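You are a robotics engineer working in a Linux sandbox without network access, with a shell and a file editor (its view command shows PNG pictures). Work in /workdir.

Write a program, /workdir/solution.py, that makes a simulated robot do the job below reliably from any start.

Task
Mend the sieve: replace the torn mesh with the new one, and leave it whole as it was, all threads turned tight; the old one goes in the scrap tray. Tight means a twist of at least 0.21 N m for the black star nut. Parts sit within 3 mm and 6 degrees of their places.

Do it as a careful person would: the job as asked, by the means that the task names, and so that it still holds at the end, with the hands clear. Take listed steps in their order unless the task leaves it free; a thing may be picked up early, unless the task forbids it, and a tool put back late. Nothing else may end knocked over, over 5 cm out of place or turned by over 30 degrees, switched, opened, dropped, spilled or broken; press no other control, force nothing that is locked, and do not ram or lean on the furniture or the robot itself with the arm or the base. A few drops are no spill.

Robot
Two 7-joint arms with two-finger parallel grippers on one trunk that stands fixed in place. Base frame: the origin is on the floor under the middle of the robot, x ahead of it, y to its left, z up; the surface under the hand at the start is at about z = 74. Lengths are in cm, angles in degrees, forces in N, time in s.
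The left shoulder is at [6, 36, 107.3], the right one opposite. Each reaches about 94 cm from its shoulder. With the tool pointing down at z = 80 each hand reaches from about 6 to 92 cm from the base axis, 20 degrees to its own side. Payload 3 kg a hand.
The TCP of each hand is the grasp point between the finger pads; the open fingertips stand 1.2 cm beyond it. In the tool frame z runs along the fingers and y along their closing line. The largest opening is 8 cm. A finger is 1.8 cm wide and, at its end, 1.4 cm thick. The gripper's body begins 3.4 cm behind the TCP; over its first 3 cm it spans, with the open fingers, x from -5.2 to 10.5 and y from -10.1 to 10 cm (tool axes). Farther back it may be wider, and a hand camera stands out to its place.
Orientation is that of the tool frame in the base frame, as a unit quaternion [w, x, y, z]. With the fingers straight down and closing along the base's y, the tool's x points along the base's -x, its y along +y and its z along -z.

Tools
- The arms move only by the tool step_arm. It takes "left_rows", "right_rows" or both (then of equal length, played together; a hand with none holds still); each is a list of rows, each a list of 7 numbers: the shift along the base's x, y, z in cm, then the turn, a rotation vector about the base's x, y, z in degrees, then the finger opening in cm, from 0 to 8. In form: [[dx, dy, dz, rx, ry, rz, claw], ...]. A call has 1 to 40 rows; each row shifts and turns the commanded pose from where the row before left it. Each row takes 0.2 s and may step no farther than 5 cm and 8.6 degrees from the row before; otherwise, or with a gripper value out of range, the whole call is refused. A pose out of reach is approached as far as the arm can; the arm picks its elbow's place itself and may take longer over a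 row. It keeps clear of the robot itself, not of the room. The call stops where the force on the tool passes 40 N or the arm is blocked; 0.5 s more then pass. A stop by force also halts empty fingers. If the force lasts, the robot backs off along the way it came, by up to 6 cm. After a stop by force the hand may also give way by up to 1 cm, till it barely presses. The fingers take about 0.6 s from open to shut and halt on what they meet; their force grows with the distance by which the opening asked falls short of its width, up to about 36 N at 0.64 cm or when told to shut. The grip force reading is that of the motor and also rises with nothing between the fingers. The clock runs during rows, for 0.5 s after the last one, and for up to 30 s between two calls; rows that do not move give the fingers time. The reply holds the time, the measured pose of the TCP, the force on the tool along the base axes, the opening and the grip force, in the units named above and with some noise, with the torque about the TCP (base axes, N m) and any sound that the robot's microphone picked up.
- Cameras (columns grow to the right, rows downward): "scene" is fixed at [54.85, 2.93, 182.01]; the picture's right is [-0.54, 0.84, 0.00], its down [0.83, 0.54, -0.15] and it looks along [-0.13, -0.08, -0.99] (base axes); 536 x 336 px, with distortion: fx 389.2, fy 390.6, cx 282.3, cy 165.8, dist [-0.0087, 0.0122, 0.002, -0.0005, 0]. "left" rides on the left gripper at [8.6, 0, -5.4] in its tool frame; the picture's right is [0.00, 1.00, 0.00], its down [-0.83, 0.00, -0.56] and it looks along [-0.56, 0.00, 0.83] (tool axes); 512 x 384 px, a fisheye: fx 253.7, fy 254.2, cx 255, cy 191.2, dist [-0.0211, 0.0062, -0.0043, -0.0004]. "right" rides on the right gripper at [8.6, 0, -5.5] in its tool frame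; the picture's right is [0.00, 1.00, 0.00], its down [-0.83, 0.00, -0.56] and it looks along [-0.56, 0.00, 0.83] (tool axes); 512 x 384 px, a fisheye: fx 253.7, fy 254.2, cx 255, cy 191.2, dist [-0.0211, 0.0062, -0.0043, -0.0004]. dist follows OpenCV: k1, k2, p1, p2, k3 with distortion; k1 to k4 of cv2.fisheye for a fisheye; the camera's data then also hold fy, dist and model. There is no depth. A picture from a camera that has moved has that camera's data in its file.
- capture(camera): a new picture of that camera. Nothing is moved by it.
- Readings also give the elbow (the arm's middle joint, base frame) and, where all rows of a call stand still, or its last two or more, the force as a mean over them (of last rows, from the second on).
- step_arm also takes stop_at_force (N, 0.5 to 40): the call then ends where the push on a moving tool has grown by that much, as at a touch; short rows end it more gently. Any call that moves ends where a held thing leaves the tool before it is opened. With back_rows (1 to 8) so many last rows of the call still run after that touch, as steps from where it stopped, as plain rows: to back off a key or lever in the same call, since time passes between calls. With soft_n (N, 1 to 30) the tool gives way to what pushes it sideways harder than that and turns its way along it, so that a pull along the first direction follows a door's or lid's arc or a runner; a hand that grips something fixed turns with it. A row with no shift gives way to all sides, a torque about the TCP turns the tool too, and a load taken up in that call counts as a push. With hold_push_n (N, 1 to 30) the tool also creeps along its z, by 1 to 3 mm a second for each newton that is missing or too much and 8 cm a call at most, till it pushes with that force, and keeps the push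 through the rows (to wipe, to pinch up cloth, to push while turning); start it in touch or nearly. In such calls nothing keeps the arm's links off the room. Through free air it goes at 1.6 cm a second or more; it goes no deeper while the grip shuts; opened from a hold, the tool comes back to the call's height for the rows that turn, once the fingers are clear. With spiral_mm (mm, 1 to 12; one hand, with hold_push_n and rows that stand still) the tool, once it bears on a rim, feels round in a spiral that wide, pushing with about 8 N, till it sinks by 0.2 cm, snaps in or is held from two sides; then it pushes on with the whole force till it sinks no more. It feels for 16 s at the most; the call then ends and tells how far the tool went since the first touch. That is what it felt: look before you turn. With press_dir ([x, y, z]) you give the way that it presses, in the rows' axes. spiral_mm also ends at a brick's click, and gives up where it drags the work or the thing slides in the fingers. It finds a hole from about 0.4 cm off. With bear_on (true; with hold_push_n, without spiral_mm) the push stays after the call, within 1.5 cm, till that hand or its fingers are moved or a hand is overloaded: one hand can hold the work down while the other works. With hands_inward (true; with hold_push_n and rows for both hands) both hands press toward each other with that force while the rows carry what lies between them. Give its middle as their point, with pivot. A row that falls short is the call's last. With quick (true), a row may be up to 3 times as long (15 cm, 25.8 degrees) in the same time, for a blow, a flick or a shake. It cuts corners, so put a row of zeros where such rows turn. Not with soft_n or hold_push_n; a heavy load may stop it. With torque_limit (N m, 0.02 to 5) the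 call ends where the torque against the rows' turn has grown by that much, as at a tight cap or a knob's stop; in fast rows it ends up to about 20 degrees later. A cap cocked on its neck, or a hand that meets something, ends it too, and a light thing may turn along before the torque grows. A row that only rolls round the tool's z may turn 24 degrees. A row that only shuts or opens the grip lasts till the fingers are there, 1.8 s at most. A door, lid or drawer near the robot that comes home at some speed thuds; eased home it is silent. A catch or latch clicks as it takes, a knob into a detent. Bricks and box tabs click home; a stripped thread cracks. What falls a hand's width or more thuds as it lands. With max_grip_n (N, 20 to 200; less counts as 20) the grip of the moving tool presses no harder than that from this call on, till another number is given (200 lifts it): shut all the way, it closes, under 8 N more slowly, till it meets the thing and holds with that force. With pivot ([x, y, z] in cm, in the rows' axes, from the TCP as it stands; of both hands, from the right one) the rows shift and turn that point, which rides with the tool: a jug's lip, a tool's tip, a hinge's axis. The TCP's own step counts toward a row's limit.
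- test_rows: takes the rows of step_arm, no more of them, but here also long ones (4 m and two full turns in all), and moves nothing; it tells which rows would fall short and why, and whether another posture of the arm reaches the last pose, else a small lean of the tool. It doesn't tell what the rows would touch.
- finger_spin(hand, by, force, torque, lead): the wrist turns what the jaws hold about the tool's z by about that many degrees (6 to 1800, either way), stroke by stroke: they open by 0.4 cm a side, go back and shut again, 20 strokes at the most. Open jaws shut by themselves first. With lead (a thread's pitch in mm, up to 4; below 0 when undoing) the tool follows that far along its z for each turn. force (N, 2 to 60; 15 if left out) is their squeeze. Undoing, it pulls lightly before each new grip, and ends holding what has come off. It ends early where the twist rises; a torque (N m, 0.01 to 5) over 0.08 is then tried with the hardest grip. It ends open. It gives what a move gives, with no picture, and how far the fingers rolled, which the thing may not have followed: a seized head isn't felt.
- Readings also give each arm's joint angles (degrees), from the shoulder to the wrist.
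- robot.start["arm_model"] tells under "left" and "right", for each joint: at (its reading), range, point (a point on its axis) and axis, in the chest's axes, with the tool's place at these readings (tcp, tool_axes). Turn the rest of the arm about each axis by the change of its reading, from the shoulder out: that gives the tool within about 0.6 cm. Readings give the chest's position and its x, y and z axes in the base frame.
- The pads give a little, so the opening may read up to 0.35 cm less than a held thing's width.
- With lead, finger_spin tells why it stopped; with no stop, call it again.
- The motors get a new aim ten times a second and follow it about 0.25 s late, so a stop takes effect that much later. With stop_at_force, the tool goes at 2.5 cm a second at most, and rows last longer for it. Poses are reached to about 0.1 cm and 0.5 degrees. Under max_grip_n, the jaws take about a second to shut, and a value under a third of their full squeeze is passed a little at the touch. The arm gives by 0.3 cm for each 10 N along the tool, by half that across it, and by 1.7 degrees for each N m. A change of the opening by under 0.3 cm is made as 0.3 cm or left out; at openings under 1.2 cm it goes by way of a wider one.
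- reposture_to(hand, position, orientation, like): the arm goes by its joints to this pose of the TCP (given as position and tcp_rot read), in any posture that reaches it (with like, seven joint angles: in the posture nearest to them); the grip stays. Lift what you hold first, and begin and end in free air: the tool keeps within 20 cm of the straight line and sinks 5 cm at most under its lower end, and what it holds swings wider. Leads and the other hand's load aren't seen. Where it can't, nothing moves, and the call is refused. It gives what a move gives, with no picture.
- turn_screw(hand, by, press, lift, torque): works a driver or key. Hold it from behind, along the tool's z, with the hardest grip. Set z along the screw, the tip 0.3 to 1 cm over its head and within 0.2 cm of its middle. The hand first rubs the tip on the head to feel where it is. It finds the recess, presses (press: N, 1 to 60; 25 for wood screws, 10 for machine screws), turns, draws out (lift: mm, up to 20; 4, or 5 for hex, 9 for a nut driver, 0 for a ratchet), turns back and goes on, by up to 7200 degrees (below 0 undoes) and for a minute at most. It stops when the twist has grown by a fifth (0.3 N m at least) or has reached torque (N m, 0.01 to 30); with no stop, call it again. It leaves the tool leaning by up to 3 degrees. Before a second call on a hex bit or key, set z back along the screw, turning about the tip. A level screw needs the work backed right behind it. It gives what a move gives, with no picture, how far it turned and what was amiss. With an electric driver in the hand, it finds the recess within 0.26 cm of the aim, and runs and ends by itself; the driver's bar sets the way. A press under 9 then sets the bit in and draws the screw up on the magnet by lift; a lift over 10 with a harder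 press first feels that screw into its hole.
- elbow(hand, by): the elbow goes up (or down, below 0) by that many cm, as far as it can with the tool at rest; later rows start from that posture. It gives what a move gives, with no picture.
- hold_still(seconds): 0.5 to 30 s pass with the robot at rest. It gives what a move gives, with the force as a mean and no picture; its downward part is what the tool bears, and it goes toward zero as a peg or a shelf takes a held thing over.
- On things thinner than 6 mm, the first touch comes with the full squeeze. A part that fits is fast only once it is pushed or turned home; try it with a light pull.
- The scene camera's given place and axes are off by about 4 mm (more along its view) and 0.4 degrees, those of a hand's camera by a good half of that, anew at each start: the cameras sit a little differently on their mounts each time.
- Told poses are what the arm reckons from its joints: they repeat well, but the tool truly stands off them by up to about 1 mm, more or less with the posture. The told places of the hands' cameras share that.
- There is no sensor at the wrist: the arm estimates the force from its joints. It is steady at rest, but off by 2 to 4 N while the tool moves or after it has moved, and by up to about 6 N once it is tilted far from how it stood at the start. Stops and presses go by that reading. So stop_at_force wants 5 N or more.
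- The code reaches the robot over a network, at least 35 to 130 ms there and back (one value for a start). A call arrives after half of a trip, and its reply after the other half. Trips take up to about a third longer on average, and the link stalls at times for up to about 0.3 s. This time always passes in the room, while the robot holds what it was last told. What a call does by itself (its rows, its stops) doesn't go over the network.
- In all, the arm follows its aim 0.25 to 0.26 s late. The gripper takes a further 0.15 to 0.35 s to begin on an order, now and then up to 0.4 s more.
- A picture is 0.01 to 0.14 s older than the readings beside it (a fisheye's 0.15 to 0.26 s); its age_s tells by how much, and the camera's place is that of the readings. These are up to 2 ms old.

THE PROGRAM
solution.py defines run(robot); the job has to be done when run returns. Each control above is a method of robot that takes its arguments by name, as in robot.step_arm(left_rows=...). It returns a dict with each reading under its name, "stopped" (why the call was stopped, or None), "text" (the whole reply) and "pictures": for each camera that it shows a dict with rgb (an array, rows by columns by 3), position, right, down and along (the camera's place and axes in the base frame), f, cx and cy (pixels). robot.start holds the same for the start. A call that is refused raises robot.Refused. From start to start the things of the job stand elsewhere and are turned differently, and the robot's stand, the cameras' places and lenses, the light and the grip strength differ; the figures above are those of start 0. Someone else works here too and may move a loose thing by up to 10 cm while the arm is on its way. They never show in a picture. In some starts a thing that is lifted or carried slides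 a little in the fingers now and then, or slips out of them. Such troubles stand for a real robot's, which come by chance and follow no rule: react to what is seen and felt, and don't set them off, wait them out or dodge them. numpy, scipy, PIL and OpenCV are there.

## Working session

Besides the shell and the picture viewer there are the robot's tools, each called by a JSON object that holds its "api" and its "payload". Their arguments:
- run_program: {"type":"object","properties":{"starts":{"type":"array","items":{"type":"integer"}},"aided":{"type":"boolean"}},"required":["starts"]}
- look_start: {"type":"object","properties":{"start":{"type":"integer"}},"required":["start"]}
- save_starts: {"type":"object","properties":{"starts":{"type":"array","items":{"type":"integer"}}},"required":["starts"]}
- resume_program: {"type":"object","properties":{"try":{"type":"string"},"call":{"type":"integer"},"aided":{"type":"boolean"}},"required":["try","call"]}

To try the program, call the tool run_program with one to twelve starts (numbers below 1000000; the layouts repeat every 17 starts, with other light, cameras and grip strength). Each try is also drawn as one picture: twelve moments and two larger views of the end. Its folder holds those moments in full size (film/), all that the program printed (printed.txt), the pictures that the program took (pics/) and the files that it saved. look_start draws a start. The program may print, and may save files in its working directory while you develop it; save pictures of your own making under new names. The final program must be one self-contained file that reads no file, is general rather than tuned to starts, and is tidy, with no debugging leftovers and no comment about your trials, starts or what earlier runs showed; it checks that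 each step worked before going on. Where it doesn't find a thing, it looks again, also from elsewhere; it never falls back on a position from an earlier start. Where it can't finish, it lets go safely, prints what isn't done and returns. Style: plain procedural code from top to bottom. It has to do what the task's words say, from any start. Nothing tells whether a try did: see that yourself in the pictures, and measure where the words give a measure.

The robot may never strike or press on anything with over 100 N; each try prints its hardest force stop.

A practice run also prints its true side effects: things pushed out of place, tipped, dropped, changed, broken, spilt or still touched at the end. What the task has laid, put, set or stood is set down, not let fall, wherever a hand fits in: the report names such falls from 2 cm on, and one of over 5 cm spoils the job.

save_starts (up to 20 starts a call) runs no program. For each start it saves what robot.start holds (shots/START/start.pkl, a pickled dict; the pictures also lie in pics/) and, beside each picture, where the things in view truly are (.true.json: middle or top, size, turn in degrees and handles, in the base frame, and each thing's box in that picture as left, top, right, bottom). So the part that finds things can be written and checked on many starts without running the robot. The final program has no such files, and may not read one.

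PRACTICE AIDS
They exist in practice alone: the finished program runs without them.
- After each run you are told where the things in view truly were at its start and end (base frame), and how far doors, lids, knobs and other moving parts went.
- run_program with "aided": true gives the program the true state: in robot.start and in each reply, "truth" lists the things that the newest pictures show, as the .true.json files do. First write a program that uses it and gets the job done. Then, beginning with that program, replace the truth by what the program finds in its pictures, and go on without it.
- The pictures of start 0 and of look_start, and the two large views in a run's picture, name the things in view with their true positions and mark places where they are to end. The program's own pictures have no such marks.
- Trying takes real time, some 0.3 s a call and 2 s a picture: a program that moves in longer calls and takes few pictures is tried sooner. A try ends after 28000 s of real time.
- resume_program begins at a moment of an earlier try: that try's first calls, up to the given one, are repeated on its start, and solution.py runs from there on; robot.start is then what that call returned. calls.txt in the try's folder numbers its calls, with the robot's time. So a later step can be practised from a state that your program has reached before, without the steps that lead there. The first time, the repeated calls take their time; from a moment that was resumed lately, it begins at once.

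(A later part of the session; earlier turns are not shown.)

```bash
cd /workdir && cat dev/src/c_arms.py dev/src/d_world.py
```

```text
# ---------------------------------------------------------------- the arms

link = {}       # the robot and its last reply
arms = {}       # for each hand: the pose it is at, the pose and opening it was told, and its camera's mount
things = {}     # name -> pose, in the axes of what carries the thing
carrier = {}    # name -> the base frame, a hand, or None for the room
lost = set()    # things that have to be searched for
tight = set()   # nuts that are tight
turned = {}     # nut -> degrees that it has been turned since it was tight or was put on


def take_reply(reply):
    link['reply'] = reply
    for side, arm in arms.items():
        w, x, y, z = reply[side + '_tcp_rot']
        arm['at'] = np.eye(4)
        arm['at'][:3, :3] = Rotation.from_quat([x, y, z, w]).as_matrix() @ np.diag([-1, 1, -1])
        arm['at'][:3, 3] = reply[side + '_position']


def reading(side, name):
    return link['reply'][f'{side}_{name}']


def shoulder(side):
    return pose(6, 36 * SIDE[side])


def bearing(side, T):
    x, y = T[:2, 3] - shoulder(side)[:2, 3]
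    return math.degrees(math.atan2(y, x))


def wrist(side, T):
    """The wrist's angle from the middle of its range; it can go 150 degrees either way."""
    return wrap(yaw_of(T) - bearing(side, T) + 45 * SIDE[side])


def with_wrist(side, T, angle):
    """The upright hand pose at the place of T with this wrist angle."""
    return pose(*T[:3, 3], bearing(side, T) - 45 * SIDE[side] + angle)


def spin_between(side, A, B):
    return bearing(side, B) + wrist(side, B) - bearing(side, A) - wrist(side, A)


def rows_to(side, T, step=4.5):
    """Rows along the straight line to T, which turn the way round that the wrist allows."""
    arm = arms[side]
    shift, spin = T[:3, 3] - arm['aim'][:3, 3], spin_between(side, arm['aim'], T)
    lean = Rotation.from_matrix((pose(yaw=-spin) @ T)[:3, :3] @ arm['aim'][:3, :3].T).as_rotvec(degrees=True)
    count = math.ceil(max(1, np.linalg.norm(shift) / step, (abs(spin) + np.linalg.norm(lean)) / 8.3))
    turns = [Rotation.from_rotvec(spin * share * Z, degrees=True) * Rotation.from_rotvec(lean * share, degrees=True)
             for share in np.linspace(0, 1, count + 1)]
    arm['aim'] = T
    return [[*shift / count, *(b * a.inv()).as_rotvec(degrees=True), arm['opening']] for a, b in zip(turns, turns[1:])]


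def roll_rows(side, angle, shift=(0, 0, 0)):
    """Rows that roll the upright hand round its own axis. Rows that hardly shift may roll three times as far."""
    arm, count = arms[side], math.ceil(max(1, abs(angle) / 23.5, min(10, abs(angle) / 8.3) * np.any(shift)))
    arm['aim'] = pose(*shift) @ arm['aim'] @ pose(yaw=angle)
    return [[*np.divide(shift, count), 0, 0, angle / count, arm['opening']]] * count


def finger_rows(side, opening):
    arms[side]['opening'] = opening
    return [[0, 0, 0, 0, 0, 0, opening]]


def load_of(side):
    return next((name for name in things if carrier[name] == side), None)


def play(side, rows, **options):
    """Runs rows. Returns whether they were stopped, which is a mishap unless the options ask for a stop."""
    stopped = None
    while rows and not stopped:
        take_reply(link['robot'].step_arm(**{side + '_rows': np.array(rows[:40], float).tolist()}, **options))
        rows, stopped = rows[40:], link['reply']['stopped']
    arm, name = arms[side], load_of(side)
    short = np.linalg.norm(arm['at'][:3, 3] - arm['aim'][:3, 3]) > 0.8
    if short and not stopped and not options:
        arm.update(stuck=True, missed=[*arm['missed'], arm['aim']])
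    arm['aim'] = (arm['at'] if stopped or short else arm['aim']).copy()
    arm['aim'][:3, 3] = np.clip(arm['aim'][:3, 3], arm['at'][:3, 3] - 0.1, arm['at'][:3, 3] + 0.1)
    if name and reading(side, 'gripper_width') < GRIPS[KIND[name]][2][0]:
        T = where(name)
        things[name], carrier[name] = pose(*T[:2, 3], TABLE, yaw_of(T)), None
        lost.add(name)
        raise Mishap(f'the {name} slipped out of the fingers')
    if (stopped or short) and not options:
        raise Mishap(stopped or f'the {side} hand fell short')
    return bool(stopped)


def move(side, T, step=4.5, **options):
    return play(side, rows_to(side, T, step), **options)


def trimmed(side, T):
    """T, with an allowance for how far the arm stands off what it was told."""
    return T @ inv(arms[side]['at']) @ arms[side]['aim']


def lower(side, T):
    """Goes down to T till something is felt. Returns the height that is left."""
    left = math.inf
    for _ in range(4):
        touched = move(side, T, 0.5, stop_at_force=7)
        before, left = left, arms[side]['at'][2, 3] - T[2, 3]
        if not touched or left < 0.3 or before - left < 0.2:
            break
    return left


def wiggle(side, depth, radius):
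    """Goes down by depth in a narrow helix, twisting a little, so that a part finds its way in."""
    top, rows = arms[side]['aim'], []
    for share in np.linspace(0, 1, 33)[1:]:
        angle, r = 8 * math.pi * share, radius * min(1, 6 * share, 6 * (1 - share))
        shift = pose(r * math.cos(angle), r * math.sin(angle), -depth * share)
        rows += rows_to(side, shift @ top @ pose(yaw=4 * r * math.sin(0.75 * angle)))
    play(side, rows, stop_at_force=14)


def clear_height(side):
    """The height of the TCP at which the hand, with what it holds, clears the sieve."""
    name = load_of(side)
    if not name:
        return SAFE
    return TABLE + STUD_TOP + 1.3 + arms[side]['at'][2, 3] - lowest(KIND[name], where(name))


def rise(side, more=0.0):
    """Goes straight up till the hand, with what it holds, clears the sieve."""
    height = clear_height(side) + more - arms[side]['aim'][2, 3]
    if height > 0.1:
        move(side, raised(arms[side]['aim'], height), 1.5 if load_of(side) else 3)


def posture(side, T):
    """The joint angles that bring the upright hand to T with the elbow on top."""
    T = T @ pose(z=HAND)
    out, up = apart(shoulder(side), T) - 8.8, T[2, 3] - 107.3
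    a, b, c = UPPER_ARM, FOREARM, math.hypot(out, up)
    cosines = np.array([(a * a + c * c - b * b) / (2 * a * c), (a * a + b * b - c * c) / (2 * a * b)])
    at_shoulder, at_elbow = np.degrees(np.arccos(np.clip(cosines, -1, 1)))
    lift, bend = 75.4 - math.degrees(math.atan2(up, out)) - at_shoulder, 206.7 - at_elbow
    return [-SIDE[side] * bearing(side, T), lift, 0, bend, 0, 180 - lift - bend, SIDE[side] * wrist(side, T) - 45]


def swing(side, T):
    """Goes to T, or over it, by the joints. This brings the elbow back on top, but the hand may sink by 5 cm."""
    rise(side, 5)
    T = raised(T, max(0.0, clear_height(side) + 5 - T[2, 3]))
    x, y, z, w = Rotation.from_matrix(T[:3, :3] @ np.diag([-1, 1, -1])).as_quat()
    try:
        take_reply(link['robot'].reposture_to(hand=side, position=T[:3, 3].tolist(), orientation=[w, x, y, z],
                                              like=posture(side, T)))
        arms[side].update(aim=arms[side]['at'], stuck=False)
    except link['robot'].Refused:
        pass
    move(side, T)


def crooked(side):
    """Whether the arm has fallen short, or long rolls have dragged its elbow aside. With a load it puts up with more."""
    return arms[side]['stuck'] or abs(reading(side, 'joint angles')[2]) > (60 if load_of(side) else 42)


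def resting(side):
    return pose(31, 32 * SIDE[side], 120)


def at_rest(side):
    return np.linalg.norm(arms[side]['aim'][:3, 3] - resting(side)[:3, 3]) < 1


def rest(side):
    if not at_rest(side):
        swing(side, resting(side))


def travel(side, T, opening=None):
    """Up, across and down to T, with the other arm out of the way."""
    rest(OTHER[side])
    rise(side)
    if opening is not None:
        arms[side]['opening'] = opening
    step = 3 if load_of(side) else 4.5
    if not (at_rest(side) or crooked(side)):
        move(side, raised(T, max(0.0, clear_height(side) - T[2, 3])), step)
    if at_rest(side) or crooked(side):
        swing(side, T)
    move(side, T, step)


# ---------------------------------------------------------------- where things are

GOOD = 0.48     # the least score of a thing that is really there
SURE = 0.64     # under this score, a match may be only a part of the thing
LEANS = [lean for angle in (-30, -15, 15, 30) for lean in ((angle, 0), (0, angle))]     # of a part that has fallen


def frame_of(name):
    parent = carrier[name]
    return arms[parent]['at'] if parent in SIDE else where(parent) if parent else np.eye(4)


def where(name):
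    return frame_of(name) @ things[name]


def hand_over(name, parent):
    """From now on the thing goes with parent."""
    T = where(name)
    carrier[name] = parent
    things[name] = inv(frame_of(name)) @ T


def others(*names):
    return [(SHAPES[KIND[name]], where(name)) for name in things if name not in names and name not in lost]


def model_of(name):
    """A thing's shape, and the others that may hide it. The base frame is seen with the parts that sit fast on it."""
    if name != BASE:
        return SHAPES[KIND[name]], others(name)
    names = [part for part in (*(UNDER[nut] for nut in sorted(tight)), 'clamp frame') if carrier[part] == BASE]
    parts = [(SHAPES[KIND[part]], things[part]) for part in names]
    if 'clamp frame' in names:
        return joined([(SHAPES['base'], pose()), *parts]), others(BASE, *names)
    return SHAPES['base'], others(BASE)


def view_of(camera, picture):
    if camera == 'scene':
        return make_view(picture)
    arm = arms[camera]
    view = make_view(picture, arm['cast'])
    arm['at'] = view['T'] @ inv(arm['told mount'])
    view.update(side=camera, T=arm['at'] @ arm['mount'],
                blockers=[(gripper_shape(reading(camera, 'gripper_width')), arm['at'])])
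    return view


def look(camera):
    time.sleep(0.4)     # a picture is older than its reading, so the arm has to stand still first
    return view_of(camera, link['robot'].capture(camera=camera)['pictures'][camera])


def spread_of(name, shift, height=0.05, tilt=0.05):
    """How far a thing may be off: shift sideways, with a turn to match its size, and in height and tilt."""
    turn = 20 if KIND[name] == 'nut' else shift * (15 if KIND[name] == 'handle' else 6)
    return [shift, shift, height, tilt, tilt, min(turn, 20)]


def see(view, name, *spread):
    """Corrects a thing's pose from a picture. Returns whether the thing is there, and does not fit better nearby."""
    T = where(name)
    if name in (BASE, TRAY):
        T = pose(*T[:2, 3], TABLE, yaw_of(T))
    part, hiders = model_of(name)
    T, score = locate(view, part, T, spread_of(name, *spread), hiders)
    if KIND[name] == 'nut' and carrier[name] == BASE:
        score += 0.17       # its own shadow and the stud hide a part of its outline
    if GOOD <= score < SURE and carrier[name] is None:
        rival, better = search(view, name, T, 12)
        if better > score + 0.12 and apart(rival, T) > 0.5:
            return False
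    if score >= GOOD:
        things[name] = inv(frame_of(name)) @ T
    return score >= GOOD


def must_see(view, name, *spread):
    if not see(view, name, *spread):
        lost.add(name)
        raise Mishap(f'the {name} is not where it was')


def see_load(view, name):
    """Corrects the pose of a held thing, which may have slid or turned in the fingers. Returns the score."""
    hand, (part, hiders) = arms[carrier[name]]['at'], model_of(name)
    pivot = pose(*inv(things[name])[:3, 3])
    part, held = joined([(part, inv(pivot))]), where(name) @ pivot
    near, far = [0.12, 0.08, 0.08, 0.7, 0.7, 0.7], [0.5, 0.15, 0.5, 3, 7, 2]
    if KIND[name] == 'nut':
        near, far = [0.12, 0.12, 0.08, 0.7, 0.7, 20], [0.4, 0.4, 0.4, 5, 5, 20]
    T, score = fit(view, part, held, held, np.array(near), hiders)
    for spread in (near, far):
        slid, better = locate(view, part, held, spread, hiders)
        if better > score + 0.05:
            T, score = slid, better
    if score < GOOD - 0.05:
        raise Mishap(f'the {name} cannot be made out in the fingers')
    things[name] = inv(hand) @ T @ inv(pivot)
    return score


def within(points, lo, hi):
    return ((points[:, None] > lo) & (points[:, None] < hi)).all(2).any(1)


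def possible(name, T):
    """Whether a part at T stays out of the table and out of the other things."""
    points = carry(T, SHAPES[KIND[name]]['rows'][:, :3])
    inside = sum(within(carry(inv(P), points), part['lo'] + 0.5, part['hi'] - 0.5).sum() for part, P in others(name))
    return lowest(KIND[name], T) > TABLE - 1.0 and inside < 0.02 * len(points)


def lying(kind, tilt, turn):
    """A nut or handle that is turned about its z and tipped toward -x, with its middle over the origin."""
    T = tipped(-tilt) @ pose(yaw=turn) @ inv(pose(*TOPPLING[kind][0]))
    return raised(T, -lowest(kind, T))


def best_fit(view, name, poses, spread):
    part, hiders = model_of(name)
    hiders = [] if name == BASE else hiders
    fits = [locate(view, part, T, spread, hiders) for T in poses]
    fits = [(T, score * colour_share(view, part, T, hiders)) for T, score in fits
            if name in (BASE, TRAY) or possible(name, T) and not taken(name, T)]
    return max(fits, key=score_of, default=(None, 0.0))


def score_of(found):
    return found[1]


def taken(name, T):
    """Whether the thing's twin is known to lie there."""
    return any(apart(T, where(other)) < 1.7 * SHAPES[KIND[name]]['hi'][:, 1].max() for other in things
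               if other != name and KIND[other] == KIND[name] and other not in lost)


def search_toppled(view, name, near, radius):
    """Tries each way that a nut or handle can topple, on the best patches of its colour. Returns pose and score."""
    kind, steps = KIND[name], np.arange(-radius, radius, 0.3)
    ground = carry(pose(*near[:2, 3]), lattice(steps, steps, TABLE + 0.3))
    for part, T in others(name):
        flat = carry(inv(T), ground)[:, :2]
        for lo, hi in zip(part['lo'], part['hi']):
            ground[:, 2] = np.maximum(ground[:, 2], (T[2, 3] + hi[2]) * within(flat, [lo[:2]], [hi[:2]]))
    middles = ground + 1.3 * Z
    uv = project(view, middles).reshape(len(steps), -1, 2)
    seen = in_picture(view, uv) & ~hidden(view, middles, others(name)).reshape(len(steps), -1)
    patch, size = seen * likeness(view, uv, SHAPES[kind]['colour']) ** 2, SHAPES[kind]['hi'][:, 1].max() / 0.5
    patch = cv2.GaussianBlur(patch, (0, 0), size) - cv2.GaussianBlur(patch, (0, 0), 3 * size)
    peaks = np.flatnonzero((patch >= cv2.dilate(patch, np.ones((7, 7)))) & (patch > max(0.1, 0.5 * patch.max())))
    peaks = [i for i in peaks[np.argsort(-patch.ravel()[peaks])] if not taken(name, pose(*ground[i]))][:4]
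    ways = [(90, turn) for turn in range(0, SHAPES[kind]['period'], 90)] + [(TOPPLING[kind][1], 0)]
    poses = [pose(*ground[i], yaw) @ lying(kind, *way) for i in peaks for way in ways for yaw in range(0, 360, 30)]
    return best_fit(view, name, poses, [0.6, 0.6, 0.6, 9, 9, 15])


def search(view, name, near, radius, leans=((0, 0),)):
    """The likeliest pose in a picture of a thing that may be anywhere within radius of a pose, and its score."""
    flat = name in (BASE, TRAY)
    levels = (0.0,) if flat else (0.6, 2.2, 3.8) if KIND[name] == 'mesh' else (0.4, 2.2, 3.8, 6.0, 8.0)
    grounds = [nudged(pose(*near[:2, 3], TABLE + level, yaw_of(near)), [0, 0, 0, *lean, 0])
               for level in levels for lean in leans]
    found = [c for ground in grounds for c in candidates(view, model_of(name)[0], ground, radius)]
    found = [T for _, T in sorted(found, key=lambda c: -c[0]) if not taken(name, T)]
    return best_fit(view, name, found[:4 if flat else 8 + 2 * len(leans)],
                    spread_of(name, 0.5, *((0.3, 0.4) if flat else (0.7, 5))))


def viewpoint(side, T, angle, height):
    """A pose within reach from which the hand's camera looks at T, with this wrist angle."""
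    view = with_wrist(side, pose(*T[:2, 3], height), angle) @ pose(-2.5)
    out = view[:3, 3] - shoulder(side)[:3, 3]
    view[:2, 3] -= out[:2] * max(0.0, 1 - (REACH - 5) / np.linalg.norm(out[:2]))
    view[0, 3], view[1, 3] = max(view[0, 3], 35), np.clip(view[1, 3], -30, 55)
    return view


def nearest_hand(T):
    busy = [side for side in SIDE if load_of(side)]
    return busy[0] if busy else 'left' if apart(shoulder('left'), T) < REACH + 5 else 'right'


def find(name):
    """Searches for a thing round its last place, from more and more sides, and checks each find from close by."""
    last = where(name)
    side = nearest_hand(last)
    ready(side)
    start = float(np.clip(wrist(side, arms[side]['aim']), -130, 130))
    places = [(0, 0, start, 93), (0, 0, wrap(start + 150) * 0.7, 97), None]
    places += [(x, y, angle, 102) for x, y, angle in ((-12, 0, -120), (0, 20, 0), (12, 0, 120), (0, -20, 0))]
    for place in places:
        if place:
            travel(side, viewpoint(side, pose(*place[:2]) @ last, *place[2:]))
            view = look(side)
        else:
            rest(side)
            view = look('scene')
        radius = 16 if place is places[0] else 35
        found = [search(view, name, last, radius)]
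        if found[0][1] < SURE + 0.1 and name not in (BASE, TRAY):
            found.append(search(view, name, last, 8, LEANS))
        if KIND[name] in TOPPLING:
            found.append(search_toppled(view, name, last, radius))
        T, score = max(found, key=score_of)
        if score < GOOD:
            continue
        if SHAPES[KIND[name]]['period'] == 180 and abs(wrap(yaw_of(T) - yaw_of(last))) > 90:
            T = T @ pose(yaw=180)
        things[name], carrier[name] = T, None
        angle = wrist(side, arms[side]['aim'])
        height = SAFE + (0 if KIND[name] in ('nut', 'handle') else 4)
        travel(side, viewpoint(side, T, angle - math.copysign(60, angle), height))
        view = look(side)
        if see(view, name, 0.7, *((0.05, 0.05) if name in (BASE, TRAY) else (0.6, 4))):
            lost.discard(name)
            for neighbour in sorted({BASE, TRAY} - lost):
                if 0 < apart(where(neighbour), where(name)) < 22:
                    see(view, neighbour, 0.7)
            return
    raise GiveUp(f'the {name} cannot be found')


def calibrate(side):
    """Works out where the camera really sits on the hand, from views of the sieve all round. Returns the views."""
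    arm, views, seen = arms[side], [], []
    for angle in (115, 0, -115):
        travel(side, viewpoint(side, where(BASE), angle * SIDE[side], 96), 8.0)
        views.append(look(side))
        must_see(views[-1], BASE, 0.8, 0.5, 0.6)
        seen.append((arm['at'], inv(views[-1]['T']) @ where(BASE)))
    start = where(BASE)

    def misses(x):
        base = pose(x[6], x[7], TABLE, x[8])
        gaps = [gap(base, hand @ nudged(arm['told mount'], x[:6]) @ T) for hand, T in seen]
        return np.r_[(np.array(gaps) / [0.04, 0.04, 0.04, 0.3, 0.3, 0.1]).ravel(), x[:6] / 0.3]

    result = least_squares(misses, np.r_[np.zeros(6), start[:2, 3], yaw_of(start)])
    if abs(result.fun).max() > 5:
        raise Mishap('the views of the sieve disagree')
    arm.update(mount=nudged(arm['told mount'], result.x[:6]), ready=True)
    things[BASE] = pose(*result.x[6:8], TABLE, result.x[8])
    for view, (hand, _) in zip(views, seen):
        view['T'] = hand @ arm['mount']
    return views


def ready(side):
    if not arms[side]['ready'] and BASE not in lost:
        calibrate(side)
```

```bash
cd /workdir && cat dev/src/e_plan.py
```

```text
# ---------------------------------------------------------------- choosing grips and places

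GRID = lattice(range(25, 106), range(-42, 76), TABLE)
GRID_ROWS = 81
table = {}      # 'votes': over 0 where the grid shows bare table; 'kept': the place kept for the clamp frame


def survey(views):
    """Notes where these pictures show bare table. A near view counts more than a far one."""
    votes = np.zeros(len(GRID))
    for view in views:
        uv = project(view, GRID)
        light, red, yellow = sample(view['tint'], uv).T
        ray = GRID - view['T'][:3, 3]
        steep = (ray[:, 2] / np.linalg.norm(ray, axis=1)) ** 2
        bare = (light > 0.35) & (red > -0.15) & (red < 0.08) & (yellow < 0.085)
        seen = (steep > 0.15) & in_picture(view, uv, 8) & ~hidden(view, GRID, others())
        votes += seen * steep * np.where(bare, 1, -1)
    table['votes'] = np.where(votes == 0, table.get('votes', 0), votes)


def seat_of(name):
    """Where a part belongs on the sieve; a nut is first put where it rides on its thread."""
    return where(BASE) @ pose(z=RIDE * (KIND[name] == 'nut')) @ SEATS[name]


def goals_of(name):
    """The poses in which a part may end."""
    if name == 'torn mesh':
        return [where(TRAY) @ pose(z=0.4, yaw=turn) for turn in (0, 180)]
    turns = dict(nut=range(0, 360, 30), mesh=(0, 180)).get(KIND[name], (0,))
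    return [seat_of(name) @ pose(yaw=turn) for turn in turns]


def opening_for(name, grip):
    lengthwise = KIND[name] == 'handle' and abs(grip[0, 1]) > 0.7
    return GRIPS[KIND[name]][1] + 1.6 * lengthwise


def bumps(name, T, grip, caution=1):
    """Whether the hand, with this grip on a thing at T, meets the table or another thing."""
    if KIND[name] != 'nut' and np.linalg.norm(T[:3, 3] - seat_of(name)[:3, 3]) < 1.0 and tilt_of(grip) < 3:
        return False
    hand, body = T @ grip, gripper_shape(opening_for(name, grip), BODY)
    room = caution * np.array([[0.2, 0.2, 0]] * 6 + [[1, 1, 0.3]] * len(BODY))
    lo, hi = body['lo'] - room, body['hi'] + room
    corners = np.vstack([lattice((a[0], b[0]), (a[1], b[1]), a[2]) for a, b in zip(body['lo'], body['hi'])])
    return carry(hand, corners)[:, 2].min() < TABLE - 0.3 * (tilt_of(hand) > 25) or any(
        within(carry(inv(hand) @ P, np.r_[part['rows'][:, :3], part['face']]), lo, hi).any()
        for part, P in others(name) if apart(P, hand) < 32 + 0.3 * tilt_of(hand))


def strain(side, T):
    """How awkward a pose is for an arm; infinite beyond its range.

    A hand that leans far needs a stretched arm, and it may not lean back, as that lowers the forearm.
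    """
    joint, tilt = T @ pose(z=HAND), tilt_of(T)
    reach, angle, y = apart(shoulder(side), joint), abs(wrist(side, T)) + 0.6 * max(0.0, tilt - 10), joint[1, 3]
    nearest = max(50, apart(shoulder(side), T) - 4) if tilt > 40 else 42 if tilt > 25 else 28
    if not nearest < reach < REACH - 4 * (tilt > 25) or not -40 < y < 72 or angle > 150 or tilt > 60:
        return math.inf
    cost = 0.05 * max(0.0, reach - 66) ** 2 + 0.1 * max(0.0, angle - 110) + max(0.0, -30 - y, y - 62) + 0.5 * tilt
    cost += 2 * max(0.0, 20 - apart(joint, resting(OTHER[side])))
    return cost + 50 * sum(apart(T, B) < 10 and np.linalg.norm(gap(T, B)[3:]) < 40 for B in arms[side]['missed'])


def spare_grips(name, T):
    """Further grips, mostly with a leaning hand, for a part that lies too far out or too near another thing."""
    kind = KIND[name]
    if kind not in PINCHES:
        return [nudged(grip @ pose(z=0.2), [0, 0, 0, *lean, 0]) for grip in GRIPS[kind][0] for angle in (10, 16, 22)
                for lean in ((0, angle), (0, -angle), (np.sign(inv(grip)[1, 3]) * angle, 0))]
    grips = []
    for line in PINCHES[kind]:
        x, y, z = (T @ line)[2, :3]
        grips += [line @ tipped(math.degrees(math.atan2(x, z)) + lean) @ pose(z=back) for back in (0.7, 1.2)
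                  for lean in (0, 12, -12, 22, -22, 32, -32) if abs(y) < 0.7]
    return [grip for grip in grips if carry(inv(grip), SHAPES[kind]['rows'][:, :3])[:, 2].max() < 3]


def lie_of(name, T):
    """How a part at T rests: its tilt, and the turns about its z that lying() may take for it."""
    kind, tilt, turn = KIND[name], tilt_of(T), math.degrees(math.atan2(-T[2, 1], T[2, 0]))
    if kind not in TOPPLING or tilt < 45:
        return 0, []
    if tilt > 135:
        return TOPPLING[kind][1], range(0, 360, 45) if kind == 'nut' else [0]
    return 90, [turn if kind == 'nut' else 90 * round(turn / 90)]


def toppled_grips(kind, tilt, turn):
    """The upright grips on a part that lies so, along the line that it has to be rolled about."""
    return [pose(*TOPPLING[kind][0], -turn) @ tipped(tilt) @ pose(z=0.9, yaw=yaw) for yaw in (0, 180)]


def holds(name, T, grips, caution=1):
    """The ways to take a part that lies at T, as (cost, hand, grip). After mishaps, others get their chance."""
    found = [(strain(side, T @ grip) + 0.005 * abs(spin_between(side, arms[side]['aim'], T @ grip))
              + 8 * (side == 'right') + np.random.uniform(0, 2 * link['mishaps']), side, grip)
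             for grip in grips for side in SIDE]
    return [hold for hold in found if hold[0] < math.inf and not bumps(name, T, hold[2], caution)]


def holds_now(name, grips, caution=1):
    """The ways to take a part where it is. What is held keeps its hand and grip."""
    if carrier[name] in SIDE:
        return [(0, carrier[name], inv(things[name]))]
    return holds(name, where(name), grips, caution)


def plan(name, T, ways, goals):
    """The hand, grip and goal that best bring a part from T to one of the goals, or None."""
    options = [(cost + strain(side, goal @ grip) + 0.01 * abs(spin_between(side, T @ grip, goal @ grip)),
                side, grip, goal) for cost, side, grip in ways for goal in goals]
    return next((option[1:] for option in sorted(options, key=lambda option: option[0])
                 if option[0] < math.inf and not bumps(name, option[3], option[2])), None)


def elbow_room(name):
    """For each point of the grid, how far the bare table reaches round it, with this thing left out."""
    free = cv2.medianBlur((table['votes'] > 0).reshape(GRID_ROWS, -1).astype(np.uint8), 3).ravel() > 0
    kept = [(SHAPES['clamp'], table['kept'])] if name != 'clamp frame' and 'kept' in table else []
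    for part, T in others(name) + kept:
        free &= ~within(carry(inv(T), GRID)[:, :2], part['lo'].min(0)[:2] - 0.5, part['hi'].max(0)[:2] + 0.5)
    return cv2.distanceTransform(np.pad(free.reshape(GRID_ROWS, -1), 1).astype(np.uint8), cv2.DIST_L2, 5)[1:-1, 1:-1]


def room_round(name, T, room):
    part = SHAPES[KIND[name]]
    i, j = np.rint(carry(T, np.r_[part['rows'][:, :3], part['face']]) - GRID[0]).astype(int).T[:2]
    return room[np.clip(i, 0, room.shape[0] - 1), np.clip(j, 0, room.shape[1] - 1)].min()


def places(name, side, lie):
    """Yields places on the bare table, the handiest first, each as the poses in which a part can lie there."""
    room, now = elbow_room(name), where(name)
    half = min(SHAPES[KIND[name]]['hi'].max(0)[:2])
    reach = np.linalg.norm(GRID[:, :2] - shoulder(side)[:2, 3], axis=1)
    from_sieve = np.linalg.norm(np.maximum(abs(carry(inv(where(BASE)), GRID))[:, :2] - (15, 8), 0), axis=1)
    cost = 0.15 * np.linalg.norm(GRID[:, :2] - now[:2, 3], axis=1) + np.maximum(0, abs(reach - 57) - 11)
    cost += 1.5 * np.maximum(0, 13 - from_sieve)        # the gripper's body needs room beside the sieve
    cost += 0.7 * np.maximum(0, abs(GRID[:, 1] - 15) - 42)      # and furniture stands at the table's ends
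    ranked = sorted((cost[i] + more, margin, i) for margin, more in ((5, 0), (3.5, 3), (2.5, 9), (1.5, 25))
                    for i in np.flatnonzero((reach < REACH + half) & (room.ravel() > margin + half))[::2])
    for _, margin, i in ranked:
        goals = [pose(*GRID[i], yaw_of(now) + turn) @ lie for turn in range(0, 360, 15 if half > 5 else 45)]
        yield [goal for goal in goals if room_round(name, goal, room) > margin]


def place_for(name, ways, lie, suits=None):
    """The hand, grip and goal for setting a part on the bare table in this lie, or None."""
    T = where(name)
    ways = [way for way in sorted(ways, key=lambda way: way[0])
            if tilt_of(lie @ way[2]) < 60 and not bumps(name, raised(lie, TABLE), way[2])][:16]
    for side in dict.fromkeys(way[1] for way in ways):
        for goals in islice((goals for goals in places(name, side, lie) if plan(name, T, ways, goals)), 100):
            choice = plan(name, T, ways, [goal for goal in goals if not suits or suits(goal)])
            if choice:
                return choice
    return None


def free_place(name):
    """The hand, grip and goal for setting a part aside, where it can be taken on from.

    One that has toppled is rolled over if it can be. Else it is laid flat or, at worst, left as it hangs.
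    """
    kind, T = KIND[name], where(name)
    tilt, turns = lie_of(name, T)
    grips = [grip for turn in turns for grip in toppled_grips(kind, tilt, turn)] or GRIPS[kind][0]
    lean, end = ROLLS.get((kind, tilt), (0, 0))
    rolls = [place_for(name, [(0, side, grip)], lying(kind, end, turn))
             for turn in turns for grip in toppled_grips(kind, tilt + lean, turn) for side in SIDE]

    def onward(P):
        if not tilt:
            return plan(name, P, holds(name, P, grips), goals_of(name))
        found = [(cost + strain(side, roll[2] @ grip), roll) for roll in rolls if roll
                 for cost, side, grip in holds(name, P, [roll[1]]) if side == roll[0]]
        return min(found, key=lambda option: option[0], default=(0, None))[1]

    roll = tilt and carrier[name] not in SIDE and onward(T)
    if roll:
        return roll
    spare = spare_grips(name, T)
    ways = holds_now(name, grips) or holds_now(name, spare) or holds_now(name, grips + spare, -1)
    if not ways:
        raise GiveUp(f'the {name} lies where it cannot be gripped')
    choice = (place_for(name, ways, lying(kind, tilt, turns[0]) if tilt else pose(), onward)
              or place_for(name, ways, pose(*-T[:2, 3], -lowest(kind, T)) @ T))
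    if not choice:
        raise GiveUp(f'there is no room for the {name}')
    return choice
```

```bash
cd /workdir && cat dev/src/f_job.py dev/src/z_debug.py; cat dev/x6.py
```

```text
# ---------------------------------------------------------------- handling parts

def attempt(step, *arguments):
    """Runs a step, and after a mishap gets clear, finds what is missing and runs it again."""
    for link['mishaps'] in range(14):
        try:
            for name in sorted(lost):
                find(name)
                note_if_seated(name)
            return step(*arguments)
        except (Mishap, link['robot'].Refused) as mishap:
            print('Trying again:', mishap)
            get_clear()
    raise GiveUp('a step failed again and again')


def get_clear():
    for side, arm in arms.items():
        try:
            arm['aim'] = arm['at']
            if not load_of(side) and arm['opening'] == 0:
                play(side, finger_rows(side, min(8.0, reading(side, 'gripper_width') + 0.8)))
            rise(side)
        except (Mishap, link['robot'].Refused) as mishap:
            print('While getting clear:', mishap)


def seated(name):
    """Whether a part sits where it belongs on the sieve. A nut may ride high, and a handle lean, till it is tight."""
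    T, seat, period = where(name), seat_of(name), SHAPES[KIND[name]]['period']
    high, askew = T[2, 3] - seat[2, 3], wrap((yaw_of(T) - yaw_of(seat)) * 360 / period) * period / 360
    if apart(T, seat) > 0.6:
        return False
    if KIND[name] == 'nut':
        return -RIDE - 0.3 < high < 0.35 and tilt_of(T) < 7
    if name in HANDLES and name not in map(UNDER.get, tight):
        return -0.3 < high < 0.6 and abs(askew) < 5 and tilt_of(T) < 12
    return abs(high) < 0.3 and abs(askew) < 5 and tilt_of(T) < 3


def note_if_seated(name):
    if name in SEATS and seated(name):
        hand_over(name, BASE)
        if name == 'clamp frame':
            things[name] = SEATS[name]


def see_closely(side, name, shift):
    """Corrects the pose of a thing under the hand, and that of the sieve if the thing is on it."""
    view = look(side)
    if carrier[name] == BASE:
        must_see(view, BASE, shift)
        must_see(view, name, 0.12, 0.12, 2.5 if name in HANDLES else 0.7)
    else:
        must_see(view, name, shift, shift * 0.7, shift * 3)


def pick_up(name, side, grip):
    least, most = GRIPS[KIND[name]][2]
    ready(side)
    travel(side, raised(where(name) @ grip, 7), opening_for(name, grip))
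    see_closely(side, name, 0.6)
    move(side, grip_pose(side, name, grip) @ pose(z=2.4))
    see_closely(side, name, 0.15)
    if lower(side, trimmed(side, grip_pose(side, name, grip))) > 0.3:
        raise Mishap(f'the fingers met something over the {name}')
    play(side, finger_rows(side, 0.0))
    if not least < reading(side, 'gripper_width') < most:
        raise Mishap(f'the fingers did not get hold of the {name}')
    leaning = name in HANDLES and carrier[name] == BASE
    hand_over(name, side)
    axis = things[name][:3, 2]
    things[name] = nudged(pose(), [0, 0, 0, *np.degrees(axis[1] * np.cross(Y, axis))]) @ things[name]   # pads square it
    if leaning:
        move(side, trimmed(side, raised(seat_of(name), 0.5) @ inv(things[name])))
    rise(side)


def hand_for(side, name, T, grip):
    """The hand's pose with this grip on a part at T. A nut is round, so it is taken as the hand is turned."""
    if KIND[name] == 'nut':
        T = T @ pose(yaw=yaw_of(inv(T) @ arms[side]['aim'] @ inv(grip)))
    return T @ grip


def grip_pose(side, name, grip):
    """The hand's pose on a part: upright, unless it really leans."""
    T = hand_for(side, name, where(name), grip)
    return T if tilt_of(T) > 3 else pose(*T[:3, 3], yaw_of(T))


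def let_go(side, name):
    hand_over(name, None)
    play(side, finger_rows(side, max(1.8, reading(side, 'gripper_width') + 0.7)))
    move(side, raised(arms[side]['aim'], 7), 2.5)


def get_hold(name):
    """Makes sure that a part is held by a hand that can bring it to where it ends. Returns the hand and the goal."""
    choice = plan(name, where(name), holds_now(name, GRIPS[KIND[name]][0]), goals_of(name))
    if not choice:
        park(name)
        raise Mishap(f'the {name} needed another grip')
    side, grip, goal = choice
    if carrier[name] != side:
        pick_up(name, side, grip)
    return side, goal


def set_down(side, name, goal):
    """Sets a held thing down at goal, over which the hand stands, and sees where it has come to rest."""
    see_load(look(side), name)
    T = hand_for(side, name, goal, inv(things[name]))
    move(side, raised(T, 1.0), 2.5)
    if lower(side, raised(T, -0.15)) > 0.7 + 0.02 * tilt_of(T):
        table['votes'][np.linalg.norm(GRID[:, :2] - goal[:2, 3], axis=1) < 4] = -1
        raise Mishap(f'something lies under the {name}')
    let_go(side, name)
    if max(tilt_of(T), tilt_of(goal)) > 25:      # it may have settled some other way
        lost.add(name)
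    else:
        must_see(look(side), name, 0.3, 0.12, 1.0 + 0.07 * tilt_of(T))


def park(name):
    side, grip, goal = free_place(name)
    if carrier[name] != side:
        pick_up(name, side, grip)
    travel(side, raised(goal, 5) @ grip)
    set_down(side, name, goal)


def take_off(name):
    """Takes a part off the sieve and sets it on the table. One that fell on the way may stay where it lies clear."""
    if carrier[name] is not None or in_the_way(name):
        park(name)


def in_the_way(name):
    points = carry(inv(where(BASE)) @ where(name), SHAPES[KIND[name]]['rows'][:, :3])
    return within(points[:, :2], (-16, -11), (16, 11)).any() or tilt_of(where(name)) > 5


def in_tray(name):
    T = inv(where(TRAY)) @ where(name)
    return carrier[name] is None and T[2, 3] < 1.0 and tilt_of(T) < 4 and abs(T[0, 3]) < 5 and abs(T[1, 3]) < 4


def scrap(name):
    if not in_tray(name):
        side, goal = get_hold(name)
        goal = inv(where(TRAY)) @ goal
        travel(side, raised(where(TRAY) @ goal, 9) @ inv(things[name]))
        must_see(look(side), TRAY, 1.0, 0.2, 0.2)
        move(side, raised(where(TRAY) @ goal, 4.2) @ inv(things[name]), 2.5)
        set_down(side, name, where(TRAY) @ goal)
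    if not in_tray(name):
        raise Mishap(f'the {name} does not lie in the tray')


def put_on(name):
    """Puts a part in its place on the sieve and sees that it sits there."""
    turned[name] = 0
    if carrier[name] == BASE:
        return
    side, goal = get_hold(name)
    insert(side, name, inv(where(BASE)) @ goal)
    let_go(side, name)
    if name in HANDLES:
        things[name] = things[name] @ LEANING
    view = look(side)
    must_see(view, name, 0.2, 0.3, 4 if name in HANDLES else 2)
    must_see(view, BASE, 0.2)
    note_if_seated(name)
    if carrier[name] != BASE:
        raise Mishap(f'the {name} does not sit right')


def look_past_frame(side, home, name):
    """A held frame hides all on its side of the hand, so the base frame is looked at from over its middle."""
    travel(side, pose(*where(BASE)[:2, 3], SAFE + 1, yaw_of(home)) @ pose(-3, math.copysign(2, things[name][1, 3])))
    view = look(side)
    see_load(view, name)
    must_see(view, BASE, 0.4)


def insert(side, name, seat):
    """Lines a held part up with its seat by the camera, leads it in and lowers it home."""
    kind, arm = KIND[name], arms[side]
    frame, corners = kind in ('clamp', 'mesh'), SHAPES[kind]['rows'][:, :3]

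    def hand_pose(height):
        return hand_for(side, name, where(BASE) @ pose(z=height) @ seat, inv(things[name]))

    def straight_to(height):
        return raised(arm['aim'], hand_pose(height)[2, 3] - arm['aim'][2, 3])

    for tries in range(4):
        if frame:
            look_past_frame(side, hand_pose(0), name)
        if frame or not tries:
            travel(side, hand_pose(ENTRY[kind] + 1.8))
        for height, shift in ((0.7, 0.4), (0.25, 0.1)):
            view = look(side)
            score = see_load(view, name)
            if not frame:
                must_see(view, BASE, shift)
            move(side, trimmed(side, hand_pose(ENTRY[kind] + height)))
        before, unloaded = things[name], reading(side, 'force')[2]
        inside = trimmed(side, hand_pose(ENTRY[kind] - 0.8))
        if frame and tries:
            move(side, raised(inside, 0.8))
            wiggle(side, 0.5, 0.12 + 0.05 * tries)
        blocked = lower(side, inside) > 0.35 or reading(side, 'force')[2] > unloaded + 6.5
        if blocked and not frame:
            play(side, finger_rows(side, 0.0) * 3, hold_push_n=8, spiral_mm=4)
            arm['aim'] = arm['at']
            blocked = arm['at'][2, 3] - inside[2, 3] > 0.35
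        if not blocked and see_load(look(side), name) > score - 0.17:
            if (carry(things[name], corners) - carry(before, corners))[:, 2].max() < 0.35:
                break
        move(side, straight_to(ENTRY[kind] + 1.8), 1.5)
    else:
        raise Mishap(f'the {name} does not go on')
    home = straight_to(-0.12)
    if lower(side, home) > 0.35:
        wiggle(side, 0.3, 0.15)
        if lower(side, home) > 0.6:
            raise Mishap(f'the {name} does not go home')


# ---------------------------------------------------------------- the nuts

def nut_hand(name):
    return 'left' if apart(shoulder('left'), where(name)) < REACH - 1.5 else 'right'


def open_angles(side, name, sense):
    """The wrist angles at which the open fingers clear the handle's bar, the longest stroke in this sense first."""
    angles = [-sense * angle for angle in range(140, -100, -5)]
    along = yaw_of(where(BASE))
    return [a for a in angles if abs(wrap(2 * (yaw_of(with_wrist(side, where(name), a)) - along))) < 84]


def grip_nut(side, name, angle):
    """Grips a nut on its stud with this wrist angle, after a fresh look from just over it."""
    arm = arms[side]

    def on_nut():
        return raised(with_wrist(side, where(name), angle), 1.55)

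    over = apart(arm['aim'], where(name)) < 1
    if over:
        rows = finger_rows(side, 3.5)
        rows += rows_to(side, pose(*arm['aim'][:2, 3], on_nut()[2, 3] + 1.8, yaw_of(arm['aim'])))
        rows += roll_rows(side, 0) * 2 + finger_rows(side, GRIPS['nut'][1])
        play(side, rows + roll_rows(side, angle - wrist(side, arm['aim'])))
    if not over or crooked(side):
        travel(side, raised(on_nut(), 7), GRIPS['nut'][1])
        see_closely(side, name, 0.6)
        move(side, raised(on_nut(), 1.8))
    see_closely(side, name, 0.25)
    if lower(side, pose(*(arm['aim'] - arm['at'])[:3, 3]) @ on_nut()) > 0.3:
        raise Mishap(f'the fingers met something beside the {name}')
    play(side, finger_rows(side, 0.0))
    least, most = GRIPS['nut'][2]
    if not least < reading(side, 'gripper_width') < most:
        raise Mishap(f'the fingers did not get hold of the {name}')


def turn_nut(side, name, angle, place, press=0.0):
    """Turns the gripped nut, counter-clockwise for an angle over 0, and follows it along its thread.

    Each stroke also draws the nut a little toward place, or the loose sieve would creep away.
    """
    back, start = np.clip(0.6 * (place - where(name))[:2, 3], -0.2, 0.2), wrist(side, arms[side]['at'])
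    try:
        play(side, roll_rows(side, angle, (*back, angle / 360 * PITCH - press)))
    finally:
        angle = wrist(side, arms[side]['at']) - start
        turned[name] += abs(angle)
        height = np.clip(things[name][2, 3] - SEATS[name][2, 3] + angle / 360 * PITCH, 0, RIDE)
        things[name] = pose(*things[name][:2, 3], SEATS[name][2, 3] + height, yaw_of(things[name]) + angle)


def unscrew(name):
    """Undoes a nut till it lifts without the sieve, and keeps hold of it."""
    if carrier[name] != BASE:
        return
    side = nut_hand(name)
    ready(side)
    tight.discard(name)
    things[UNDER[name]], place = SEATS[UNDER[name]] @ LEANING, where(name)
    for enough in (THREAD + 300, THREAD + 700, THREAD + 1500):
        while turned[name] < enough - 30:
            start = open_angles(side, name, 1)[0]
            grip_nut(side, name, start)
            turn_nut(side, name, min(enough - turned[name], 140 - start), place)
        grip_nut(side, name, min(open_angles(side, name, 1), key=abs))
        hand_over(name, side)
        before = where(BASE)
        move(side, raised(arms[side]['aim'], 0.9), 0.3)
        must_see(look(side), BASE, 0.2, 0.25, 1.5)
        if (where(BASE) @ SEATS[name])[2, 3] - (before @ SEATS[name])[2, 3] < 0.3:
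            return rise(side)
        things[BASE] = before
        move(side, raised(arms[side]['aim'], -0.9), 0.3)
        hand_over(name, BASE)
    raise GiveUp(f'the {name} does not come off')


def run_down(side, name):
    """Screws a nut down in long strokes till it is a little short of its seat."""
    place = where(name)
    for _ in range(25):
        start = open_angles(side, name, -1)[0]
        grip_nut(side, name, start)
        seen_height = things[name][2, 3] - SEATS[name][2, 3]
        left = max(THREAD - 150 - turned[name], (seen_height - 0.3) / PITCH * 360)
        if left < 10:
            return
        turn_nut(side, name, -min(left, 140 + start), place, 0.12 * (seen_height > RIDE - 0.2))
    raise GiveUp(f'the {name} does not take the thread')


def grip_flats(side, name):
    """Grips a nut where it is narrowest, as the fingers cannot slip there."""
    widths = {}
    for angle in open_angles(side, name, -1)[:12:3]:
        grip_nut(side, name, angle)
        widths[angle] = reading(side, 'gripper_width')
        if widths[angle] < 2.8:
            return
    if widths[angle] > min(widths.values()):
        grip_nut(side, name, min(widths, key=widths.get))


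def tighten(name):
    """Turns a nut till the whole sieve begins to turn with it.

    The wrist's own reading of a twist is too coarse, so the sieve's friction on the table serves as the gauge.
    With the sieve pressed down by 10 N, it takes about 0.5 N m to turn it.
    """
    side = nut_hand(name)
    ready(side)
    try:
        run_down(side, name)
    finally:
        if BASE in lost:        # the nut may have come to its seat early and swung the sieve round
            turned[name] = THREAD
    things[UNDER[name]] = SEATS[UNDER[name]]
    for _ in range(7):
        grip_flats(side, name)
        unloaded = reading(side, 'force')[2]
        move(side, raised(arms[side]['aim'], -0.3))
        must_see(look(side), BASE, 0.2)
        while wrist(side, arms[side]['aim']) > -140:
            push, before = reading(side, 'force')[2] - unloaded, yaw_of(where(BASE))
            turn_nut(side, name, -6, where(name), float(np.clip(0.015 * (10 - push), -0.1, 0.1)))
            must_see(look(side), BASE, 0.5)
            if push > 6 and wrap(before - yaw_of(where(BASE))) > 2.5:
                move(side, raised(arms[side]['aim'], 0.3))
                play(side, finger_rows(side, 3.4))
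                rise(side)
                tight.add(name)
                return
    raise GiveUp(f'the {name} does not get tight')


# ---------------------------------------------------------------- the job

def begin(robot):
    link.update(robot=robot, mishaps=0)
    for store in (arms, things, carrier, lost, table, turned, tight):
        store.clear()
    arms.update(left={}, right={})
    turned.update(dict.fromkeys(NUTS, 0))
    tight.update(NUTS)
    take_reply(robot.start)
    for side, arm in arms.items():
        view = make_view(robot.start['pictures'][side])
        mount = inv(arm['at']) @ view['T']
        arm.update({'told mount': mount}, mount=mount, cast=view['grey'], ready=False)
        arm.update(aim=arm['at'], opening=8.0, stuck=False, missed=[])
    for name in KIND:
        on_sieve = name in SEATS and name != 'new mesh'
        things[name], carrier[name] = (SEATS[name], BASE) if on_sieve else (pose(60, 10, TABLE), None)
    lost.update((BASE, TRAY, 'new mesh'))
    views = [view_of(camera, robot.start['pictures'][camera]) for camera in ('left', 'right', 'scene')]
    for name in (BASE, TRAY, 'new mesh'):
        for view in views:
            T, score = search(view, name, pose(60, 15), 42)
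            if score > GOOD + 0.1:
                things[name] = T
                lost.discard(name)
                break
    survey(views[:2])


def look_round():
    survey(calibrate('left'))
    table['kept'] = free_place('clamp frame')[2]


def inspect():
    """Looks the finished sieve over from both ends. Returns what is amiss."""
    for name in NUTS:
        side = nut_hand(name)
        travel(side, viewpoint(side, where(name), open_angles(side, name, -1)[0] * 0.5, SAFE + 2), 8.0)
        view = look(side)
        must_see(view, BASE, 0.6)
        for part in ('clamp frame', UNDER[name], name):
            must_see(view, part, 0.15, 0.15, 1.0)
    high = [name for name in NUTS if (inv(where(BASE) @ SEATS[name]) @ where(name))[2, 3] > 0.25]
    return [f'The {name} does not sit right.' for name in SEATS
            if name != 'torn mesh' and (name in high or not seated(name))]


def leave(side):
    """Sets down what the hand may still hold, and takes the hand away."""
    for last_resort in (False, True):
        try:
            name = load_of(side)
            if name and last_resort:
                lower(side, raised(arms[side]['aim'], TABLE - where(name)[2, 3]))
                let_go(side, name)
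            elif name:
                park(name)
            get_clear()
            return rest(side)
        except (Mishap, GiveUp, link['robot'].Refused) as mishap:
            print('While leaving:', mishap)


def run(robot):
    steps = [('look round', look_round)]
    for name in NUTS:
        steps += [(f'undo the {name}', unscrew, name), (f'put the {name} aside', take_off, name)]
    steps += [(f'take the {name} off', take_off, name) for name in (*HANDLES, 'clamp frame')]
    steps += [('put the torn mesh in the scrap tray', scrap, 'torn mesh')]
    steps += [(f'put the {name} on', put_on, name) for name in ('new mesh', 'clamp frame', *HANDLES)]
    for name in NUTS:
        steps += [(f'put the {name} on', put_on, name), (f'tighten the {name}', tighten, name)]
    begin(robot)
    try:
        while steps:
            attempt(*steps[0][1:])
            steps.pop(0)
        print(' '.join(attempt(inspect)) or 'The sieve is mended.')
    except GiveUp as reason:
        print(f'Stopped, as {reason}. Not done:', '; '.join(step[0] for step in steps))
    for side in SIDE:
        leave(side)


# ================================================================ development aids
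import pickle as _pk, os as _os, traceback as _tb
_log = open('log.txt', 'w'); _n = dict(calls=0, pics=0); _truth = {}
np.set_printoptions(precision=2, suppress=True, linewidth=200)
def _say(*a): print(f"[{_n['calls']}|{link['reply']['t']:.0f}s]", *a, file=_log, flush=True)
def _p(T): return f"({T[0,3]:.2f} {T[1,3]:.2f} {T[2,3]:.2f} y{yaw_of(T):.1f} t{tilt_of(T):.1f})"
_TN = {'base frame': 'sieve base frame', 'clamp frame': 'sieve clamp frame', 'first nut': 'black star nut', 'second nut': 'black star nut', 'first handle': 'green sieve handle', 'second handle': 'green sieve handle'}
def _true(name, T):
    c = T @ pose(1.6) if KIND[name] == 'handle' else T
    xs = [x for x in _truth.get('now', []) if x['name'] == _TN.get(name, name) and 'centre' in x]
    if not xs: return ''
    x = min(xs, key=lambda x: np.hypot(x['centre'][0] - c[0, 3], x['centre'][1] - c[1, 3]))
    m = carry(c, [0, 0, x['size'][2] / 2]); per = SHAPES[KIND[name]]['period']
    return f"err {m - x['centre']} y{wrap((yaw_of(T) - x['yaw']) * 360 / per) * per / 360:.1f} truetilt {x['tilt']}"
class _Robot:
    def __init__(s, r): s._r = r; s.start = r.start; s.Refused = r.Refused
    def __getattr__(s, k):
        def call(**kw):
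            r = getattr(s._r, k)(**kw); _n['calls'] += 1
            if k == 'capture':
                t = r.get('truth'); _truth['now'] = (t['things'] if isinstance(t, dict) else t) or []
            else:
                h = kw.get('hand') or ('left' if 'left_rows' in kw else 'right'); o = {a: b for a, b in kw.items() if 'rows' not in a and k == 'step_arm'}
                print(f"[{_n['calls']}|{r['t']:.0f}s]   {k[:4]} {h[0]} n{len(kw.get(h + '_rows', []))} {r[h + '_position']} aim {_p(arms[h]['aim'])} F{r[h + '_force']} w{r[h + '_gripper_width']} j3 {r[h + '_joint angles'][2]}", o or '', (r['stopped'] or '')[:110], *[l for l in r['text'].split('\n') if 'sound' in l or 'heard' in l or 'went since' in l], file=_log, flush=True)
            return r
        return call
_look = look
def look(camera):
    v = _look(camera)
    _pk.dump(dict(camera=camera, T=v['T'], arms=arms, things=things, carrier=carrier, lost=lost, width=reading(camera, 'gripper_width') if camera in SIDE else 0, truth=_truth.get('now')), open(f"s{_n['calls']:04d}.pkl", 'wb'))
    return v
_locate = locate; _scores = []
def locate(*a, **k):
    r = _locate(*a, **k); _scores.append(round(float(r[1]), 2)); return r
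_see = see
def see(view, name, *sp):
    _scores.clear(); ok = _see(view, name, *sp); _say('  see', name, _scores, _p(where(name)), _true(name, where(name)), '' if ok else 'FAILED'); return ok
_see_load = see_load
def see_load(view, name):
    _scores.clear()
    try: return _see_load(view, name)
    finally: _say('  load', name, _scores, _p(things[name]), _true(name, where(name)))
_search = search
def search(view, name, *a):
    keep = _scores[:]; _scores.clear(); T, s = _search(view, name, *a); _say('  search', view['side'], name, _scores, round(s, 2), T is not None and _p(T)); _scores[:] = keep; return T, s
_toppled = search_toppled
def search_toppled(view, name, *a):
    keep = _scores[:]; _scores.clear(); T, s = _toppled(view, name, *a); _say('  toppled', view['side'], name, sorted(_scores)[::-1][:6], round(s, 2), T is not None and _p(T)); _scores[:] = keep; return T, s
_attempt = attempt
def attempt(step, *a):
    if True:
        _say('STEP', step.__name__, *a)
        _pk.dump((arms, things, carrier, lost, table, turned, tight, _n), open(f"state{_n['calls']:04d}.pkl", 'wb'))
    return _attempt(step, *a)
_print = print
def print(*a, **k):
    if 'file' not in k: _say('!!', *a); _print(f"[{_n['calls']}]", *a)
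    else: _print(*a, **k)
_run = run
def run(robot):
    try: _run(_Robot(robot))
    except Exception: _print(_tb.format_exc(), file=_log, flush=True); raise
    _say('END', {k: round(v) for k, v in turned.items()}, gap(arms['left']['told mount'], arms['left']['mount']))
_rise = rise; _dropped = set(); _rng = []
def rise(side, more=0.0):
    name = load_of(side)
    if name in HANDLES and not more and name not in _dropped and not NATURAL():
        if not _rng: _rng.append(np.random.default_rng(int(1000 * abs(where(BASE)[0, 3])) % 9973))
        _dropped.add(name); g = _rng[0]
        h, a, r = g.uniform(3.6, 5), g.uniform(0, 6.3), g.uniform(0.3, 0.9); _say('DROP', name, round(h, 1), _p(where(name)))
        move(side, raised(arms[side]['aim'], h), 1.5)
        move(side, pose(r * math.cos(a), r * math.sin(a)) @ arms[side]['aim'])
        play(side, finger_rows(side, 6.5) * 3)
        play(side, finger_rows(side, 0.0))
    return _rise(side, more)
def NATURAL(): return False
class _Done(BaseException): pass
_att = attempt
def attempt(step, *a):
    r = _att(step, *a)
    if (step.__name__, *a) == ('put_on', 'second handle'): raise _Done
    return r
_run2 = run
def run(robot):
    try: _run2(robot)
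    except _Done: _print('HANDLES ARE ON')
```

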